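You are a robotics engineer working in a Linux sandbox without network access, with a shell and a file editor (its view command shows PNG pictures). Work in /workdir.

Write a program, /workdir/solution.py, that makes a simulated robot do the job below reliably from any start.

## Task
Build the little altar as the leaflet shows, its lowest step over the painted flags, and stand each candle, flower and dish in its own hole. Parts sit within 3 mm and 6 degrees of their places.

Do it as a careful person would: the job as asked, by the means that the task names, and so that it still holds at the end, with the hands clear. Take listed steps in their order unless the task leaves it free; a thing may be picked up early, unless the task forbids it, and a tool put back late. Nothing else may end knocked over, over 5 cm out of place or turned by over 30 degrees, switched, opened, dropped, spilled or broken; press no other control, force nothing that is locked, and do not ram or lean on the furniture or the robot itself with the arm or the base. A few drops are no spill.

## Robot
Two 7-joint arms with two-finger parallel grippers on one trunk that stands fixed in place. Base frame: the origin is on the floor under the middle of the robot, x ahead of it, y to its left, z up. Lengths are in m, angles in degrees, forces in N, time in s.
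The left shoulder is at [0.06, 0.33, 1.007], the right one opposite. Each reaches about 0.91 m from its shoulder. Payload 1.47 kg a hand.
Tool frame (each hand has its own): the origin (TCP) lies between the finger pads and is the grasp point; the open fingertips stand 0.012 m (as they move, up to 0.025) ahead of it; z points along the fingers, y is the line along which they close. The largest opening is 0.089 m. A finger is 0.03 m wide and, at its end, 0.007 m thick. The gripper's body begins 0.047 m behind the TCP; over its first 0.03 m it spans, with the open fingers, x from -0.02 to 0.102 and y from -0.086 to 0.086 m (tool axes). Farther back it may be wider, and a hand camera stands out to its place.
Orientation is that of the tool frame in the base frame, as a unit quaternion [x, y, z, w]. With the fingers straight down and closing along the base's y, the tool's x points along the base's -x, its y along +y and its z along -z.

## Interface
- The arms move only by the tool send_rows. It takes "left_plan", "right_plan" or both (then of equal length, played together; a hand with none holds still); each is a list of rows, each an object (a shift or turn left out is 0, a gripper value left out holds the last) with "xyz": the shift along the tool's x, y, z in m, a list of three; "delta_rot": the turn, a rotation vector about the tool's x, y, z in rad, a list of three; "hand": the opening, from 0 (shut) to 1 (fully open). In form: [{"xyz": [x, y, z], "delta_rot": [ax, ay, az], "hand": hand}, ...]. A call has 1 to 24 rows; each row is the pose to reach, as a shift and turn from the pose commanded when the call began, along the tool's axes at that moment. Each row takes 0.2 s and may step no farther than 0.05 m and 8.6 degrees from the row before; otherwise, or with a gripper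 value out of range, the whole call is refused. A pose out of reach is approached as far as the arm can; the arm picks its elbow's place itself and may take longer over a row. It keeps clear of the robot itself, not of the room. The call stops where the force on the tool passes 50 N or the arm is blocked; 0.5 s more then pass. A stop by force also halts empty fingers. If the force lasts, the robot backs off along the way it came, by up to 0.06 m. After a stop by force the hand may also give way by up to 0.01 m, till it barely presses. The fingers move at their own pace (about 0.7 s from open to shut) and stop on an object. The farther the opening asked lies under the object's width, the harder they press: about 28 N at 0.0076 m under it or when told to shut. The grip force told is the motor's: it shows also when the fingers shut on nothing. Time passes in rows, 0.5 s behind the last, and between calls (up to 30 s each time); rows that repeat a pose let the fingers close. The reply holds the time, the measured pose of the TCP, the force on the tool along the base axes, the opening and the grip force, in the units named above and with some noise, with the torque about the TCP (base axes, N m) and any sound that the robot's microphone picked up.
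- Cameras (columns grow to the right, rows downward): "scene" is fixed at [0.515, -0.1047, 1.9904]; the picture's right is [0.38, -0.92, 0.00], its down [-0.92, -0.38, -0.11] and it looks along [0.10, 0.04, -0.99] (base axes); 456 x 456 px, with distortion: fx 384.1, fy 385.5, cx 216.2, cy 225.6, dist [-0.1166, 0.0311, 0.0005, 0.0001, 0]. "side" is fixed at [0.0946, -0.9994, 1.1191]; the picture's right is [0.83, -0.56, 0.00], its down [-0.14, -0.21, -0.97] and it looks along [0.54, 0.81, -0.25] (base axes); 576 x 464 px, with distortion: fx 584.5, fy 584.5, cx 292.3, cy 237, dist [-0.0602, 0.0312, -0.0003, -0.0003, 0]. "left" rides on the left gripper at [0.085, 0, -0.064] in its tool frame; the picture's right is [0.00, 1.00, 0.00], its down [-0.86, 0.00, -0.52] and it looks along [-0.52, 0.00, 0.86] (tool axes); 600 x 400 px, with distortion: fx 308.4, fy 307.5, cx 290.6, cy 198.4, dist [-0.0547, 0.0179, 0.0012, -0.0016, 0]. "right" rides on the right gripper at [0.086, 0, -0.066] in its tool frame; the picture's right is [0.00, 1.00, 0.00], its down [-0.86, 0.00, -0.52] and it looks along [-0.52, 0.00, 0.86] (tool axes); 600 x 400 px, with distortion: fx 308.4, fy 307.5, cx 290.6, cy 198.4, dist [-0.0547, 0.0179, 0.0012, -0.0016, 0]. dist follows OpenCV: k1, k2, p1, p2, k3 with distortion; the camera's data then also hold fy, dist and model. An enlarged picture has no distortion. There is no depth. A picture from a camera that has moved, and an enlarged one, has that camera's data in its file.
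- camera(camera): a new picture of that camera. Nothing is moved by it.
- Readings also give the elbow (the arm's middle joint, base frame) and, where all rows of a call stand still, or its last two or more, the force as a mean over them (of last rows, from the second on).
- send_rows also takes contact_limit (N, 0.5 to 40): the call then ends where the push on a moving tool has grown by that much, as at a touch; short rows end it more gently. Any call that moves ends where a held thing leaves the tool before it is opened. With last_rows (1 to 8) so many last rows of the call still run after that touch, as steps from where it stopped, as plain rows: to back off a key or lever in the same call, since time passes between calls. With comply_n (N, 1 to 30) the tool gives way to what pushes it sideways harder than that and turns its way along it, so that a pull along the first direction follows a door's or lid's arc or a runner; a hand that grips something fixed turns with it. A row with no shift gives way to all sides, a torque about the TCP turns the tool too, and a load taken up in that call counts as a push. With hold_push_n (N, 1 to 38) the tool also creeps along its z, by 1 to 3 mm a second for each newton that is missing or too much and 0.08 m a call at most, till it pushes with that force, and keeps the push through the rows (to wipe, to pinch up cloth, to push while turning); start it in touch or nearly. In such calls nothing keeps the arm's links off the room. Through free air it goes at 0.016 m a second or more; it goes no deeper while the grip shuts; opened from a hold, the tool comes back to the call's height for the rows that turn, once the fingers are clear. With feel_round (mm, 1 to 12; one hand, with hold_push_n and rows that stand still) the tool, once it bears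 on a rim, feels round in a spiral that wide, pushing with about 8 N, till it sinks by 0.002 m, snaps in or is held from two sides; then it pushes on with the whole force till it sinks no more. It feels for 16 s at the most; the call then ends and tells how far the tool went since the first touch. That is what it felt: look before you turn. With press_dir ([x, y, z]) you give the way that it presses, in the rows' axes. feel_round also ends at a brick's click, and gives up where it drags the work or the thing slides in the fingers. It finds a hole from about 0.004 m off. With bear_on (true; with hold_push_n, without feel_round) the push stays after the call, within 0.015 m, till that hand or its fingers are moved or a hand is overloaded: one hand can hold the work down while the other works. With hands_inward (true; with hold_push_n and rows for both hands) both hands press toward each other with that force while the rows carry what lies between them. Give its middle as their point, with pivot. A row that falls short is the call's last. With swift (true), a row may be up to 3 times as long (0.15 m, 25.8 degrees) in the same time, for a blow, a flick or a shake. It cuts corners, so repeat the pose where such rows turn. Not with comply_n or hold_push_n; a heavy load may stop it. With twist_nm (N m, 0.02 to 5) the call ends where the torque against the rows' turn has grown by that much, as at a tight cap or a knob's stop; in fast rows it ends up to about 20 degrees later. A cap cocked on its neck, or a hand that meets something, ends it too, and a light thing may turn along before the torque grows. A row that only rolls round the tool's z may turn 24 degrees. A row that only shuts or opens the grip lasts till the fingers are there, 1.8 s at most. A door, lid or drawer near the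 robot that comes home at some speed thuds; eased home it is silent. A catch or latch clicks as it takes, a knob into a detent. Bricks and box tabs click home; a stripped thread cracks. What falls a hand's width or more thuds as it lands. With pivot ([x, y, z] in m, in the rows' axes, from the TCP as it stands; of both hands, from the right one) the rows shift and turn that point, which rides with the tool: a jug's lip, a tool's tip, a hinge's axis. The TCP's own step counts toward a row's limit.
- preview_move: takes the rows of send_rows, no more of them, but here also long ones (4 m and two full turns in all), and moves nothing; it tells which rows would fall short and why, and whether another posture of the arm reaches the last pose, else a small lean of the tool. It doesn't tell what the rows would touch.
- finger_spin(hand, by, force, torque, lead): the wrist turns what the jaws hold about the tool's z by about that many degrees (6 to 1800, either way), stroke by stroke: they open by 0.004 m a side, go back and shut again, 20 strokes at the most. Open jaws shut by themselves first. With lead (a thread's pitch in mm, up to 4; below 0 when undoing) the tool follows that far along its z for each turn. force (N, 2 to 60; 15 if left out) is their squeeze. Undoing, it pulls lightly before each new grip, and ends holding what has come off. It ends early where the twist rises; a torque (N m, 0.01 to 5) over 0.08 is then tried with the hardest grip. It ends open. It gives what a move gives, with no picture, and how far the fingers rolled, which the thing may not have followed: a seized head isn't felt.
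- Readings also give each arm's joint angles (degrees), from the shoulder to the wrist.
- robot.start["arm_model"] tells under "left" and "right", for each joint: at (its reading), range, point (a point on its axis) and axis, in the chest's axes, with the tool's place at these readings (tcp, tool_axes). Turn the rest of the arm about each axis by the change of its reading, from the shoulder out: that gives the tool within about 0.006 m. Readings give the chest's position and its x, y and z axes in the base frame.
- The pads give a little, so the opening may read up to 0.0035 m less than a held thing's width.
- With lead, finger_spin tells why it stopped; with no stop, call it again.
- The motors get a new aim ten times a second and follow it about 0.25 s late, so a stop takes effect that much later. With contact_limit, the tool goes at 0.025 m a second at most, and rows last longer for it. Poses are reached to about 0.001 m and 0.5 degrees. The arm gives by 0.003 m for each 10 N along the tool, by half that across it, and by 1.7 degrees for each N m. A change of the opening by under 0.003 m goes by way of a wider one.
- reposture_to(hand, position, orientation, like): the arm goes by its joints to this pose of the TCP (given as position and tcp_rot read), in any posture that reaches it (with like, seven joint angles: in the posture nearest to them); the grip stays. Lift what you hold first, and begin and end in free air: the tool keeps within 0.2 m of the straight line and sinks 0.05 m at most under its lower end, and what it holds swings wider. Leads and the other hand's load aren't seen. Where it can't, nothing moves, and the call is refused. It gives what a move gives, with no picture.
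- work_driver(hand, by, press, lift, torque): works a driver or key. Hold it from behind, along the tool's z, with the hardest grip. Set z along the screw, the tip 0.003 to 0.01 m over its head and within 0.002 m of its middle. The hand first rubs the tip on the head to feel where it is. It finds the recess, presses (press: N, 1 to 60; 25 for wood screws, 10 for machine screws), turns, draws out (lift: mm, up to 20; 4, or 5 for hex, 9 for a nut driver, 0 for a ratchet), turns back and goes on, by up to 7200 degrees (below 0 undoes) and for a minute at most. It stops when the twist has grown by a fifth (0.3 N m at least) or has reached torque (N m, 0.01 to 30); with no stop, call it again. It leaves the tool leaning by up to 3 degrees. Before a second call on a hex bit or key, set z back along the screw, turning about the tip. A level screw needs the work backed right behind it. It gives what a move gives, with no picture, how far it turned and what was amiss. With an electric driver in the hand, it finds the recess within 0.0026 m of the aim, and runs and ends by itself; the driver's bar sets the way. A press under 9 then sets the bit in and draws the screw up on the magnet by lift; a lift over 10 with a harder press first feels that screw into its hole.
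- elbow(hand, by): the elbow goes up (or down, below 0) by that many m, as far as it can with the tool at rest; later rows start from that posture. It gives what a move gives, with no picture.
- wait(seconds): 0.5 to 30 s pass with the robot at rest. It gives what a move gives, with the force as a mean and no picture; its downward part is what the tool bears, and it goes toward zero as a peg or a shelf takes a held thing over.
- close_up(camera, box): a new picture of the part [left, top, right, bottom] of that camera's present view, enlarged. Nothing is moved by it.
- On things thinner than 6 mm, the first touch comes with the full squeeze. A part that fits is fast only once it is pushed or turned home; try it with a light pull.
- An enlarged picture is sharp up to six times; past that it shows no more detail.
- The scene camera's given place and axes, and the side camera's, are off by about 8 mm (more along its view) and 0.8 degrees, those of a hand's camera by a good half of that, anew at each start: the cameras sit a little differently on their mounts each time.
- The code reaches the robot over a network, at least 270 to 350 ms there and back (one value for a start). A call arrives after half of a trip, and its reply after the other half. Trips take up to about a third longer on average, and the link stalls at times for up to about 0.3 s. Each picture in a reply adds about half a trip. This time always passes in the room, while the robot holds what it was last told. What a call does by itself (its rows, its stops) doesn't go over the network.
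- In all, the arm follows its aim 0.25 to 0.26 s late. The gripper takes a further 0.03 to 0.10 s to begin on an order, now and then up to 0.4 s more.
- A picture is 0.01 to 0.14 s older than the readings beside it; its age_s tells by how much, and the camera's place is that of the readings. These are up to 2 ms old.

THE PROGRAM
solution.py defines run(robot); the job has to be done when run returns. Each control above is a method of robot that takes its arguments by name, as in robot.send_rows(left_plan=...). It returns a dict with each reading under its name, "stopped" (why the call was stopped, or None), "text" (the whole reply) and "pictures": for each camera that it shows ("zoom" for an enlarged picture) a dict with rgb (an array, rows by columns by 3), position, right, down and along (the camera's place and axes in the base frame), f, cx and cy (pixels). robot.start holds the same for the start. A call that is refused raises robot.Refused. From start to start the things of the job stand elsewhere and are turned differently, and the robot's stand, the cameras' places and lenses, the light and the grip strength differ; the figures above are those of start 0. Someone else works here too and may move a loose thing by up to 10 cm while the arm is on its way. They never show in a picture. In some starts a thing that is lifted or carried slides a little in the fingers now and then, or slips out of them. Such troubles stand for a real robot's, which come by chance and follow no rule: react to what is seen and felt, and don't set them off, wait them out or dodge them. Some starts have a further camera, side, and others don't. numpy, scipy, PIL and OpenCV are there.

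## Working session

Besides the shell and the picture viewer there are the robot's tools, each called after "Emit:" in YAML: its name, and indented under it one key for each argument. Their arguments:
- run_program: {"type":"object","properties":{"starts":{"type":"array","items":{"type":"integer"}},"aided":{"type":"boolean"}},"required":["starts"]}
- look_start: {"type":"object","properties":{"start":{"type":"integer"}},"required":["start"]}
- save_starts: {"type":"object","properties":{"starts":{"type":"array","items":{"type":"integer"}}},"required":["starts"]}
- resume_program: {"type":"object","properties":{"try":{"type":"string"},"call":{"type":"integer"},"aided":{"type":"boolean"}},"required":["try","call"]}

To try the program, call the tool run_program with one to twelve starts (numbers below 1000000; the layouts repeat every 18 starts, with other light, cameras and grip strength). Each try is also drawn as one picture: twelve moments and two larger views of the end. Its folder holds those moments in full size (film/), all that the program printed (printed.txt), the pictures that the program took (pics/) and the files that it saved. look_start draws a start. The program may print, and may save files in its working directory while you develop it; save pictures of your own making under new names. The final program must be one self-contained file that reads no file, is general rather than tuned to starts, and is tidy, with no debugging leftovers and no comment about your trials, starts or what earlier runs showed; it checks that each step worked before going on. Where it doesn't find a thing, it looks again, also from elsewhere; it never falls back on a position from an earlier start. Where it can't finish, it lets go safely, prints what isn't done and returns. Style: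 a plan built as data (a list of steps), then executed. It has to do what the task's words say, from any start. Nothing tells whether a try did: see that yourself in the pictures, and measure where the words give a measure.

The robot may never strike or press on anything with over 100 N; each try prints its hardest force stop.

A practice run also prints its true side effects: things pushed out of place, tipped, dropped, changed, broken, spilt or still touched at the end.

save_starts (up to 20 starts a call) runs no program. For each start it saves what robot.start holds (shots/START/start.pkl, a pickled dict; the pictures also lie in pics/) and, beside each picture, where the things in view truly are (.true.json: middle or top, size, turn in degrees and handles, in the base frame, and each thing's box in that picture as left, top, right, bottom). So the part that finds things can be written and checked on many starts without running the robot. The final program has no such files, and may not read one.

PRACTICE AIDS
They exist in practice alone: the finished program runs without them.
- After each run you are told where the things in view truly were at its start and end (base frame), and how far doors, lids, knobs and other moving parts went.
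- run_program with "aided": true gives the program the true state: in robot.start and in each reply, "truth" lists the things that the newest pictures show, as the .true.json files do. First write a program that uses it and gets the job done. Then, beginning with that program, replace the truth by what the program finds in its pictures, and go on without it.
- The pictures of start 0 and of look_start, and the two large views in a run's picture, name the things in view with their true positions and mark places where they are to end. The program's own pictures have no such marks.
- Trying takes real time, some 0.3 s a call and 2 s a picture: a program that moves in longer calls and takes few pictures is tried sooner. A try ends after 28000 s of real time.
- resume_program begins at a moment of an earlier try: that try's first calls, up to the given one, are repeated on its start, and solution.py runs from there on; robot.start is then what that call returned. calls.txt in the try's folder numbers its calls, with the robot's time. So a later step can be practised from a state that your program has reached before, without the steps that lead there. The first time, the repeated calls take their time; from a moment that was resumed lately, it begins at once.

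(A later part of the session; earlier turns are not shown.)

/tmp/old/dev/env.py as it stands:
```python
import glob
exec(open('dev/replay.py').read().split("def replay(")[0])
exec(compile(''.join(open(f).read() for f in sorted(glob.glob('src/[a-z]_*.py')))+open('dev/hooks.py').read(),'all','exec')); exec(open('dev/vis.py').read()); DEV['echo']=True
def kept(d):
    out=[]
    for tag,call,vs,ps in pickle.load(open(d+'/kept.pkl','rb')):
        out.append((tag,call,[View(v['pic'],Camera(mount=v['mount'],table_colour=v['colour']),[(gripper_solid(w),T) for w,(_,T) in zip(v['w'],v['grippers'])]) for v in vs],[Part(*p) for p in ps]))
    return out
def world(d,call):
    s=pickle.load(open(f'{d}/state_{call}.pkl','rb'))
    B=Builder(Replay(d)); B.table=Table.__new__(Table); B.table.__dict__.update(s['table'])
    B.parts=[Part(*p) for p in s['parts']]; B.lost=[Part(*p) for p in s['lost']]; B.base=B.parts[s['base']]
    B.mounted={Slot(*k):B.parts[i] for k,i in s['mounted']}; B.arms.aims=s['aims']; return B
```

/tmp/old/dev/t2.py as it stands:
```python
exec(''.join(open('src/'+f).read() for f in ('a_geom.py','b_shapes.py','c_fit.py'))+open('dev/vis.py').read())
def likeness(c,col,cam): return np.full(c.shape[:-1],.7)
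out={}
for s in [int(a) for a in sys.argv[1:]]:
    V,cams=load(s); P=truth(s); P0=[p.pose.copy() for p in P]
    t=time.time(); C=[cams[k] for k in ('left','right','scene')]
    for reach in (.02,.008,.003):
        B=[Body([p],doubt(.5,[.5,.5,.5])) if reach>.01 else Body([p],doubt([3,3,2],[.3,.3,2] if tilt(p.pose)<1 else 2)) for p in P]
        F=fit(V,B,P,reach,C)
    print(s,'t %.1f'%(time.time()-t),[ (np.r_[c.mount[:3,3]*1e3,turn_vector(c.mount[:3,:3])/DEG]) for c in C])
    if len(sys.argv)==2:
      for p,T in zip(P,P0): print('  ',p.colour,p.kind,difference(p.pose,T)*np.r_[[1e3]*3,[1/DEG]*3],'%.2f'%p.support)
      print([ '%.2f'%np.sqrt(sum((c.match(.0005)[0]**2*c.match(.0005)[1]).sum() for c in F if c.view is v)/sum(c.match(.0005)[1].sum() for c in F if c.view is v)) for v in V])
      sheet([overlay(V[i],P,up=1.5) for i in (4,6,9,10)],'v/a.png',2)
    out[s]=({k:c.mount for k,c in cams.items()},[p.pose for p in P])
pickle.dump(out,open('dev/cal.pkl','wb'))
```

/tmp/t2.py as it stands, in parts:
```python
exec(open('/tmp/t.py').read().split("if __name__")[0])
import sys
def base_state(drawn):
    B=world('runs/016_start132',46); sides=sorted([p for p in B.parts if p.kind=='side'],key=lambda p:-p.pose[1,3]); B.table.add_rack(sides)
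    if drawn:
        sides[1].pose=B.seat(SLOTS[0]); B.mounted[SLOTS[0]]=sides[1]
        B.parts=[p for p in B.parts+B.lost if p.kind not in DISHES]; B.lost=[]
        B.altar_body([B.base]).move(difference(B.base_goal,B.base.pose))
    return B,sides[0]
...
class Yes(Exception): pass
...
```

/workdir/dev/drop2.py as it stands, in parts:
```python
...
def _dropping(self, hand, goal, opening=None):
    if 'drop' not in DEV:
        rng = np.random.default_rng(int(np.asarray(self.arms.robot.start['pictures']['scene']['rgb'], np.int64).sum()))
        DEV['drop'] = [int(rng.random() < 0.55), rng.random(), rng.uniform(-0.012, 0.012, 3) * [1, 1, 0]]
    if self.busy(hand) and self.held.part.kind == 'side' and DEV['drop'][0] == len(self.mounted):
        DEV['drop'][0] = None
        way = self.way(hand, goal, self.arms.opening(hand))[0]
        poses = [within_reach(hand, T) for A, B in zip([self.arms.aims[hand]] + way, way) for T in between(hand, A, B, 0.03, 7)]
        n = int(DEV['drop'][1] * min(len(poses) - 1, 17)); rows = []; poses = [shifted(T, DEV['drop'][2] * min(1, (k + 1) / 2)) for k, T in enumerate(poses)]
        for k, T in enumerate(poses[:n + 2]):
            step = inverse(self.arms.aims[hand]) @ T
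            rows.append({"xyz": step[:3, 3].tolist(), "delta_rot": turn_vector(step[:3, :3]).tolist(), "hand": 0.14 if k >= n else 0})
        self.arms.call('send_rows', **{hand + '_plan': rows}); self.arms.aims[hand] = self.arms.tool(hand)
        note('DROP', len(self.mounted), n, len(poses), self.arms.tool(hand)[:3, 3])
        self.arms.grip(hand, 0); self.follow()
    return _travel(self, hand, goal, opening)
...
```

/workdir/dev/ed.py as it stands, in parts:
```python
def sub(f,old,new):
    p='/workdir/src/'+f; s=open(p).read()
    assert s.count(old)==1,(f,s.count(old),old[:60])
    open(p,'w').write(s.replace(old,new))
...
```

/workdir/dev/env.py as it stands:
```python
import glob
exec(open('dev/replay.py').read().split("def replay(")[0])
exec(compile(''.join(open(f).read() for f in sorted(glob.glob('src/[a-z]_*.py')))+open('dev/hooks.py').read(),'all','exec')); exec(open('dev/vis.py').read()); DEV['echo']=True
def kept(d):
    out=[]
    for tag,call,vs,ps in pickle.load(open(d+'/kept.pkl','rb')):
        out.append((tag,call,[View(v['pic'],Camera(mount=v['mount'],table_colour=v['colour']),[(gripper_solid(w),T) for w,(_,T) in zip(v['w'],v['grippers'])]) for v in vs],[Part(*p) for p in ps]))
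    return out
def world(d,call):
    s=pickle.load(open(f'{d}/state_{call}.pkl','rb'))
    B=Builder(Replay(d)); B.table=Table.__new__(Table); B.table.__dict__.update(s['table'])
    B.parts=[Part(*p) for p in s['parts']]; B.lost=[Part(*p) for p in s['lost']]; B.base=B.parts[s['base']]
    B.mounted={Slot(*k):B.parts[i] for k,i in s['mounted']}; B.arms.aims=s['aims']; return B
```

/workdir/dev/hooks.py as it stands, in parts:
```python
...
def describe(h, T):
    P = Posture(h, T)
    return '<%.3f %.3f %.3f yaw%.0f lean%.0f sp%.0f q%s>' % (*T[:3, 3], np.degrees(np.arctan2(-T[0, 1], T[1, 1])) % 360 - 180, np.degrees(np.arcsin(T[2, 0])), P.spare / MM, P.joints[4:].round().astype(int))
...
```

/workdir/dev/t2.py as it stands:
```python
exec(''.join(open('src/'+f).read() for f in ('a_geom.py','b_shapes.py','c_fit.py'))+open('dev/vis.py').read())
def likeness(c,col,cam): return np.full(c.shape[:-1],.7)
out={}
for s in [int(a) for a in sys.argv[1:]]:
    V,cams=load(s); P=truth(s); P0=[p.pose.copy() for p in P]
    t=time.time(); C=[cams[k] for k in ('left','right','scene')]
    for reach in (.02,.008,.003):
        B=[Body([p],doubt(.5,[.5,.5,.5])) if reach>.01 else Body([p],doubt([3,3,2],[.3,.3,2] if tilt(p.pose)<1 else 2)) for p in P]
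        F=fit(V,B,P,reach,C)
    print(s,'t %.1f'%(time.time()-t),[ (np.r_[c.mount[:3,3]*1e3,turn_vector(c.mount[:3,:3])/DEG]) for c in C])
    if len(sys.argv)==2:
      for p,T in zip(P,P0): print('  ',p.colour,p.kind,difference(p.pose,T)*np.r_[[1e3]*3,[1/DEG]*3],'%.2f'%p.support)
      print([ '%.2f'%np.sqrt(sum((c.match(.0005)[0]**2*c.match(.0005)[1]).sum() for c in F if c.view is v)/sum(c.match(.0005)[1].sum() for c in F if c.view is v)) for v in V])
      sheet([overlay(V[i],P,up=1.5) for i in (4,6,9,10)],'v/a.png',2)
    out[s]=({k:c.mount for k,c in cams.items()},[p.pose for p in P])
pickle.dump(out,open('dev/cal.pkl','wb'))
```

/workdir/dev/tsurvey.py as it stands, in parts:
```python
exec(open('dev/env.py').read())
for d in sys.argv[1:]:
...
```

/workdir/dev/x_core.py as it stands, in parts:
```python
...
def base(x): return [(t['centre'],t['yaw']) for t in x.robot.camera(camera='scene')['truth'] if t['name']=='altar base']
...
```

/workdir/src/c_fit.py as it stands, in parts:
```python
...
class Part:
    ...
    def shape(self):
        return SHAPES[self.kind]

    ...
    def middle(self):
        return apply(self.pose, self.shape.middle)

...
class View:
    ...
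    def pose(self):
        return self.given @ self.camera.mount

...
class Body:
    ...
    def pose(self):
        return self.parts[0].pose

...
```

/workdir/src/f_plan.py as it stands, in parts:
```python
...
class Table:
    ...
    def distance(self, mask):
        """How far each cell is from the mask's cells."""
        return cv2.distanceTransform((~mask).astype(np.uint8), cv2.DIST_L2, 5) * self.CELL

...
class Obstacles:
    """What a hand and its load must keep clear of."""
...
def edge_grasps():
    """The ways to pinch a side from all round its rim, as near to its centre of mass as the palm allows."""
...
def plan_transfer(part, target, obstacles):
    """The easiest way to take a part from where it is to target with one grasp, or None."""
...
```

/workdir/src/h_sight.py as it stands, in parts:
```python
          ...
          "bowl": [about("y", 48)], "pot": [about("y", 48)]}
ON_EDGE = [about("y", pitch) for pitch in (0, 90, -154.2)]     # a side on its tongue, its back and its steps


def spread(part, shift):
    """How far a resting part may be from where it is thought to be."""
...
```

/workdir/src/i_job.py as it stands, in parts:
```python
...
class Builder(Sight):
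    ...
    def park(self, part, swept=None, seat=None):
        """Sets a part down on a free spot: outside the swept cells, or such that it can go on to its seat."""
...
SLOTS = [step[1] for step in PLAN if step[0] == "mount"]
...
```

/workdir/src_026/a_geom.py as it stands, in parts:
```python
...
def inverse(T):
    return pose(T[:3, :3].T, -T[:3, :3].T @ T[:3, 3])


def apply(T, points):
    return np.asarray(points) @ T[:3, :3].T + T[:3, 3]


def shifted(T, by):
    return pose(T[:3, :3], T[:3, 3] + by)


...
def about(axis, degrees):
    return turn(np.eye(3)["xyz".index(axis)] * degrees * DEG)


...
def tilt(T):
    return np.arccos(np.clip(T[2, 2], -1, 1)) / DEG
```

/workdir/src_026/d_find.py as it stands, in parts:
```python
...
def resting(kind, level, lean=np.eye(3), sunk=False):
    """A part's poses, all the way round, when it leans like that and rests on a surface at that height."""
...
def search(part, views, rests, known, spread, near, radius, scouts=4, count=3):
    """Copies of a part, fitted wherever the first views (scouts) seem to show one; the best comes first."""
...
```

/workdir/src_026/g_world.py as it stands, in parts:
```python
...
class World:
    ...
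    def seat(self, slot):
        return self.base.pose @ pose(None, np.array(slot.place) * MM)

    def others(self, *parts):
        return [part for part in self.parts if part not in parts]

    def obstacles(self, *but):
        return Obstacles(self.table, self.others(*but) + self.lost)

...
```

```bash
cd /workdir && cat > /tmp/t4.py <<'E'
exec(open('dev/env.py').read())
import time
for d in sys.argv[1:]:
    B=world('runs/026_start249',170)
    tag,call,views,known=[k for k in kept(d) if k[0]=='seek'][0]
    B.base=[p for p in known if p.kind=='base'][0]; B.parts=known; B.mounted={SLOTS[0]:min([p for p in known if p.kind=='side'],key=lambda p:p.pose[0,3])}; B.table.height=B.base.pose[2,3]
    drop={'249':[.66,0,.82],'252':[.726,-.074,.85],'244':[.721,-.123,.85]}[d[-3:]]
    part=Part('wood','side',pose(None,drop)); best=replace(part,support=0)
    for rests in B.rests(part):
        t=time.time()
        model = Part(part.colour, part.kind, rests[0], sunk=tilt(rests[0]) < 30)
        finds = search(model, views, rests, known, spread(model, [6, 6, 5]), np.array(drop), 0.22, count=3 if model.fallen else 6)
        print(d[-3:],round(tilt(rests[0])),rests[0][2,3].round(3),[(round(c.support,2),c.middle.round(3),round(tilt(c.pose))) for c in finds[:2]],'%.0fs'%(time.time()-t),flush=True)
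        best=max([best]+finds,key=lambda f:f.support)
    best.strayed=True; pickle.dump((best.pose,),open(d+'/best.pkl','wb'))
E
python3 /tmp/t4.py runs/026_start249 runs/026_start244 > /tmp/o1 & python3 /tmp/t4.py runs/026_start252; wait; cat /tmp/o1
```

```text
252 0 0.76 [(np.float64(0.34), array([ 0.91, -0.09,  0.8 ]), 0), (np.float64(0.23), array([ 0.91, -0.06,  0.8 ]), 0)] 3s
252 90 0.744 [(np.float64(0.26), array([ 0.66, -0.23,  0.74]), 96), (np.float64(0.16), array([ 0.83, -0.28,  0.74]), 89)] 2s
252 90 0.744 [(np.float64(0.33), array([ 0.63, -0.23,  0.74]), 97), (np.float64(0.26), array([ 0.66, -0.33,  0.74]), 99)] 2s
252 0 0.758 [(np.float64(0.33), array([ 0.91, -0.1 ,  0.8 ]), 0), (np.float64(0.23), array([ 0.89, -0.04,  0.8 ]), 0)] 3s
252 90 0.83 [(np.float64(0.85), array([ 0.88, -0.1 ,  0.83]), 90), (np.float64(0.24), array([ 0.87, -0.06,  0.83]), 90)] 3s
252 154 0.808 [(np.float64(0.42), array([ 0.93, -0.1 ,  0.77]), 156), (np.float64(0.17), array([ 0.9 , -0.03,  0.77]), 154)] 3s
252 90 0.763 [(np.float64(0.26), array([ 0.85, -0.28,  0.76]), 92), (np.float64(0.19), array([ 0.66, -0.22,  0.76]), 92)] 2s
252 90 0.763 [(np.float64(0.25), array([ 0.66, -0.29,  0.76]), 84), (np.float64(0.2), array([ 0.85, -0.07,  0.75]), 81)] 2s
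252 0 0.777 [(np.float64(0.36), array([ 0.91, -0.09,  0.82]), 0), (np.float64(0.25), array([ 0.91, -0.06,  0.82]), 0)] 3s
252 90 0.849 [(np.float64(0.86), array([ 0.88, -0.1 ,  0.83]), 90), (np.float64(0.33), array([ 0.88, -0.09,  0.85]), 90)] 3s
252 154 0.827 [(np.float64(0.38), array([ 0.92, -0.1 ,  0.79]), 156), (np.float64(0.25), array([ 0.91, -0.09,  0.79]), 156)] 3s
249 0 0.761 [(np.float64(0.32), array([ 0.75, -0.03,  0.82]), 0), (np.float64(0.22), array([ 0.69, -0.17,  0.81]), 0)] 2s
249 90 0.745 [(np.float64(0.28), array([0.74, 0.05, 0.74]), 89)] 1s
249 90 0.745 [(np.float64(0.1), array([ 0.77, -0.02,  0.74]), 88), (np.float64(0.05), array([ 0.82, -0.06,  0.75]), 83)] 1s
249 0 0.759 [(np.float64(0.31), array([ 0.75, -0.03,  0.82]), 0), (np.float64(0.2), array([ 0.69, -0.17,  0.8 ]), 0)] 2s
249 90 0.831 [(np.float64(0.2), array([ 0.7 , -0.03,  0.83]), 91), (np.float64(0.11), array([0.74, 0.02, 0.83]), 90)] 2s
249 154 0.809 [] 2s
249 90 0.764 [(np.float64(0.14), array([0.73, 0.03, 0.77]), 88)] 3s
249 90 0.764 [(np.float64(0.3), array([ 0.64, -0.22,  0.76]), 91), (np.float64(0.14), array([ 0.61, -0.03,  0.76]), 89)] 3s
249 0 0.778 [(np.float64(0.91), array([ 0.63, -0.03,  0.82]), 0)] 3s
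249 90 0.85 [(np.float64(0.39), array([ 0.66, -0.03,  0.85]), 89), (np.float64(0.28), array([ 0.59, -0.03,  0.85]), 90)] 3s
249 154 0.828 [(np.float64(0.46), array([ 0.65, -0.03,  0.79]), 151)] 3s
244 0 0.759 [(np.float64(0.48), array([ 0.96, -0.15,  0.8 ]), 0), (np.float64(0.18), array([ 0.74, -0.26,  0.8 ]), 0)] 4s
244 90 0.743 [(np.float64(0.48), array([ 0.63, -0.34,  0.76]), 90), (np.float64(0.38), array([ 0.66, -0.34,  0.76]), 89)] 3s
244 90 0.743 [(np.float64(0.41), array([ 0.62, -0.34,  0.75]), 91), (np.float64(0.15), array([ 0.86, -0.33,  0.75]), 85)] 3s
244 0 0.757 [(np.float64(0.45), array([ 0.96, -0.15,  0.8 ]), 0), (np.float64(0.18), array([ 0.74, -0.26,  0.8 ]), 0)] 4s
244 90 0.829 [(np.float64(0.44), array([ 0.93, -0.14,  0.83]), 88), (np.float64(0.24), array([ 0.58, -0.31,  0.82]), 94)] 3s
244 154 0.807 [(np.float64(0.51), array([ 0.95, -0.15,  0.78]), 157), (np.float64(0.21), array([ 0.58, -0.31,  0.76]), 152)] 3s
244 90 0.762 [(np.float64(0.49), array([ 0.63, -0.34,  0.76]), 90), (np.float64(0.39), array([ 0.66, -0.34,  0.76]), 89)] 3s
244 90 0.762 [(np.float64(0.42), array([ 0.62, -0.34,  0.76]), 91), (np.float64(0.28), array([ 0.83, -0.29,  0.75]), 90)] 3s
244 0 0.776 [(np.float64(0.47), array([ 0.95, -0.15,  0.8 ]), 0), (np.float64(0.4), array([ 0.95, -0.14,  0.81]), 0)] 4s
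244 90 0.848 [(np.float64(0.42), array([ 0.92, -0.15,  0.84]), 90), (np.float64(0.31), array([ 0.63, -0.25,  0.85]), 90)] 3s
244 154 0.826 [(np.float64(0.57), array([ 0.96, -0.15,  0.79]), 161), (np.float64(0.22), array([ 0.94, -0.15,  0.79]), 159)] 3s
```

```bash
cd /workdir && cat > /tmp/t5.py <<'E'
exec(open('/tmp/t2.py').read().rsplit("if __name__",1)[0])
note=lambda *a:None
rng=np.random.default_rng(int(sys.argv[1])); B,part=base_state(True); n=0; B.lose=lambda p:None
tree=Obstacles(B.table,B.others(part,B.base)).tree; part.strayed=True; part.sunk=False
print(len(list(edge_grasps())))
def out2():
    ob=B.obstacles(part); p=plan_transfer(part,B.seat(SLOTS[1]),ob)
    if p: return 'direct %s c%.0f %s %s'%(p.hand,p.cost,describe(p.hand,p.pick),describe(p.hand,p.place))
    def pick(part_,target):
        p=plan_transfer(part,target(),ob); part.pose=target(); raise Yes('park %s c%.0f to %s tilt %.0f'%(p.hand,p.cost,part.middle.round(2),tilt(part.pose)))
    B.pick_up=pick
    try: B.park(part,None,B.seat(SLOTS[1]))
    except Yes as e: return str(e)
    except Trouble as e: return 'STUCK'
while n<int(sys.argv[2]):
    k=rng.integers(3); h=rng.choice([0,0,0,180])+rng.normal()*20; onbase=rng.random()<.4
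    T=resting('side',B.table.height+.022*onbase,ON_EDGE[k])[0]; T=pose(about('z',h)@ON_EDGE[k],T[:3,3])
    mid=[rng.uniform(.58,.68),rng.uniform(-.12,.06)] if onbase else [rng.uniform(.8,.93),rng.uniform(-.25,.05)]
    part.pose=shifted(T,np.r_[mid-apply(T,part.shape.middle)[:2],0])
    if tree.query(part.skin)[0].min()<.004 or B.base.shape.distance(apply(inverse(B.base.pose),part.skin)).min()<-.001: continue
    n+=1; t=time.time(); out=[out2()]
    while out[-1].startswith('park') and len(out)<3: out.append(out2())
    print(k,np.round(mid,3),round(h),out,'%.0fs'%(time.time()-t),flush=True)
E
timeout 500 python3 /tmp/t5.py 1 12 > /tmp/o1 & timeout 500 python3 /tmp/t5.py 2 12; wait; cat /tmp/o1
```

```text
68
2 [ 0.61 -0.  ] -7 ['park right c5 to [ 0.63 -0.01  0.79] tilt 154', 'park right c4 to [0.63 0.   0.79] tilt 154', 'park right c5 to [0.63 0.02 0.79] tilt 154'] 52s
0 [ 0.89 -0.12] -6 ['park right c9 to [ 0.57 -0.07  0.85] tilt 90', 'direct right c7 <0.568 -0.090 0.845 yaw-89 lean-52 sp187 q[68 57 49]> <0.632 0.040 0.825 yaw0 lean38 sp134 q[-61  24  93]>'] 1s
0 [ 0.85 -0.19] 11 ['direct right c4 <0.859 -0.192 0.821 yaw11 lean30 sp27 q[ 1 31 -2]> <0.632 0.040 0.825 yaw0 lean30 sp128 q[-40  26  70]>'] 0s
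1 [ 0.91 -0.12] -3 ['park right c10 to [ 0.57 -0.06  0.85] tilt 90', 'direct right c9 <0.567 -0.034 0.845 yaw94 lean-52 sp15 q[-37 106 -46]> <0.632 0.040 0.825 yaw0 lean38 sp134 q[-61  24  93]>'] 1s
1 [ 0.86 -0.04] 216 ['direct right c10 <0.847 -0.055 0.823 yaw-144 lean-52 sp15 q[43 17 80]> <0.632 0.040 0.825 yaw0 lean38 sp134 q[-61  24  93]>'] 0s
1 [ 0.59 -0.11] -5 ['park right c7 to [ 0.57 -0.08  0.85] tilt 90', 'direct right c7 <0.567 -0.058 0.845 yaw94 lean-52 sp31 q[-38 101 -44]> <0.632 0.040 0.825 yaw0 lean38 sp134 q[-61  24  93]>'] 1s
1 [ 0.91 -0.13] -28 ['park right c12 to [ 0.64 -0.07  0.85] tilt 90', 'direct right c8 <0.633 -0.047 0.845 yaw109 lean-52 sp26 q[-46  91 -56]> <0.632 0.040 0.825 yaw0 lean38 sp134 q[-61  24  93]>'] 2s
2 [ 0.86 -0.06] 159 ['park right c11 to [0.69 0.03 0.79] tilt 154', 'park left c4 to [0.64 0.03 0.79] tilt 154', 'park left c4 to [0.64 0.03 0.79] tilt 154'] 28s
1 [ 0.88 -0.07] 30 ['park right c9 to [ 0.57 -0.07  0.85] tilt 90', 'direct right c8 <0.567 -0.046 0.845 yaw94 lean-52 sp23 q[-38 103 -45]> <0.632 0.040 0.825 yaw0 lean38 sp134 q[-61  24  93]>'] 1s
0 [ 0.65 -0.02] -25 ['direct right c0 <0.656 -0.023 0.843 yaw-25 lean0 sp49 q[ 0 65 52]> <0.632 0.040 0.825 yaw0 lean0 sp40 q[ 0 65 33]>'] 0s
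0 [ 0.81 -0.23] -3 ['direct right c1 <0.822 -0.233 0.821 yaw-3 lean20 sp35 q[-5 42 14]> <0.632 0.040 0.825 yaw0 lean20 sp107 q[-20  35  50]>'] 0s
1 [ 0.58 -0.05] 163 ['direct right c11 <0.564 -0.044 0.845 yaw163 lean-45 sp212 q[-77  36 -59]> <0.632 0.040 0.825 yaw0 lean45 sp135 q[-78  25 112]>'] 0s
68
1 [ 0.68 -0.06] 16 ['park right c7 to [ 0.57 -0.07  0.85] tilt 90', 'direct right c8 <0.567 -0.046 0.845 yaw94 lean-52 sp23 q[-38 103 -45]> <0.632 0.040 0.825 yaw0 lean38 sp134 q[-61  24  93]>'] 1s
2 [ 0.66 -0.07] 191 ['park right c4 to [ 0.64 -0.07  0.79] tilt 154', 'park right c4 to [ 0.64 -0.07  0.79] tilt 154', 'park right c4 to [ 0.64 -0.07  0.79] tilt 154'] 40s
0 [ 0.83 -0.17] 1 ['direct right c3 <0.834 -0.171 0.821 yaw1 lean20 sp12 q[-5 49 14]> <0.632 0.040 0.825 yaw0 lean20 sp107 q[-20  35  50]>'] 0s
0 [0.6  0.06] -3 ['direct left c0 <0.604 0.054 0.843 yaw-3 lean0 sp109 q[ 0 55 23]> <0.632 0.040 0.825 yaw0 lean0 sp80 q[ 0 57 27]>'] 0s
1 [ 0.9  -0.07] 42 ['park right c9 to [ 0.64 -0.07  0.85] tilt 90', 'direct right c8 <0.633 -0.047 0.845 yaw109 lean-52 sp26 q[-46  91 -56]> <0.632 0.040 0.825 yaw0 lean38 sp134 q[-61  24  93]>'] 2s
1 [0.83 0.  ] -25 ['park left c8 to [0.57 0.   0.85] tilt 90', 'direct right c8 <0.568 -0.018 0.845 yaw-89 lean-52 sp174 q[72 53 53]> <0.632 0.040 0.825 yaw0 lean38 sp134 q[-61  24  93]>'] 1s
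1 [ 0.82 -0.  ] 2 ['park right c8 to [ 0.57 -0.01  0.85] tilt 90', 'direct left c9 <0.572 0.014 0.845 yaw79 lean-52 sp142 q[64 61 53]> <0.632 0.040 0.825 yaw0 lean38 sp163 q[-65  18 104]>'] 1s
0 [ 0.66 -0.09] 6 ['direct right c0 <0.668 -0.085 0.843 yaw6 lean0 sp63 q[ 0 62 16]> <0.632 0.040 0.825 yaw0 lean0 sp40 q[ 0 65 33]>'] 0s
1 [ 0.91 -0.11] -21 ['park right c12 to [ 0.64 -0.04  0.85] tilt 90', 'direct left c9 <0.639 -0.022 0.845 yaw94 lean-52 sp115 q[72 49 62]> <0.632 0.040 0.825 yaw0 lean38 sp163 q[-65  18 104]>'] 3s
1 [0.89 0.  ] 1 ['park left c12 to [0.57 0.   0.85] tilt 90', 'direct right c8 <0.568 -0.018 0.845 yaw-89 lean-52 sp174 q[72 53 53]> <0.632 0.040 0.825 yaw0 lean38 sp134 q[-61  24  93]>'] 1s
2 [ 0.85 -0.07] 24 ['park right c7 to [ 0.69 -0.03  0.79] tilt 154', 'park right c5 to [ 0.64 -0.03  0.79] tilt 154', 'park right c4 to [ 0.64 -0.03  0.79] tilt 154'] 31s
0 [ 0.83 -0.  ] 16 ['direct right c8 <0.835 0.002 0.821 yaw16 lean38 sp15 q[-12  25  17]> <0.632 0.040 0.825 yaw0 lean38 sp134 q[-61  24  93]>'] 0s
```

```bash
cd /workdir && python3 - <<'E'
import cv2,glob,os,numpy as np
f=sorted(glob.glob('runs/026_start244/pics/*_zoom.png'),key=lambda f:int(os.path.basename(f).split('_')[0]))
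I=[cv2.resize(cv2.imread(f[i-1]),(600,400)) for i in (55,56,57,58)]
cv2.imwrite('v/a.png',np.vstack([np.hstack(I[:2]),np.hstack(I[2:])]))
E
```

```text
(no output)
```

View /workdir/v/a.png

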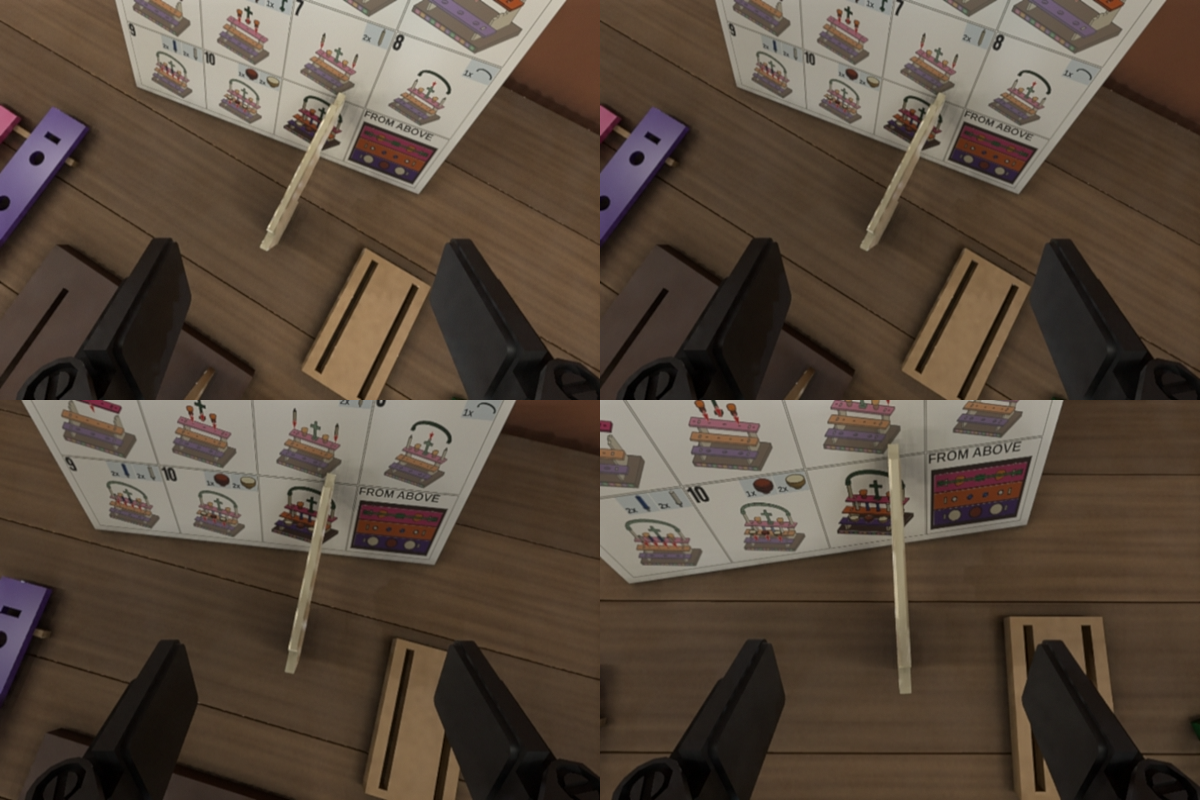

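```bash
cd /workdir && cat > /tmp/e.py <<'E'
exec(open('dev/ed.py').read())
sub('h_sight.py','''ON_EDGE = [about("y", pitch) for pitch in (0, 90, -154.2)]     # a side on its tongue, its back and its steps
''','''ON_EDGE = [np.eye(3), about("y", 90)]      # a side may also stay standing, on its tongue or on its back
''')
E
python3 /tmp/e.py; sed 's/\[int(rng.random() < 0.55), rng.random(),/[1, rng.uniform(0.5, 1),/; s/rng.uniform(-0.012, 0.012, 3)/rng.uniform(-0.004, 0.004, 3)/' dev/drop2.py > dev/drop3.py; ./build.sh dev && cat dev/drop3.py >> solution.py
```

```text
2094 solution.py
```

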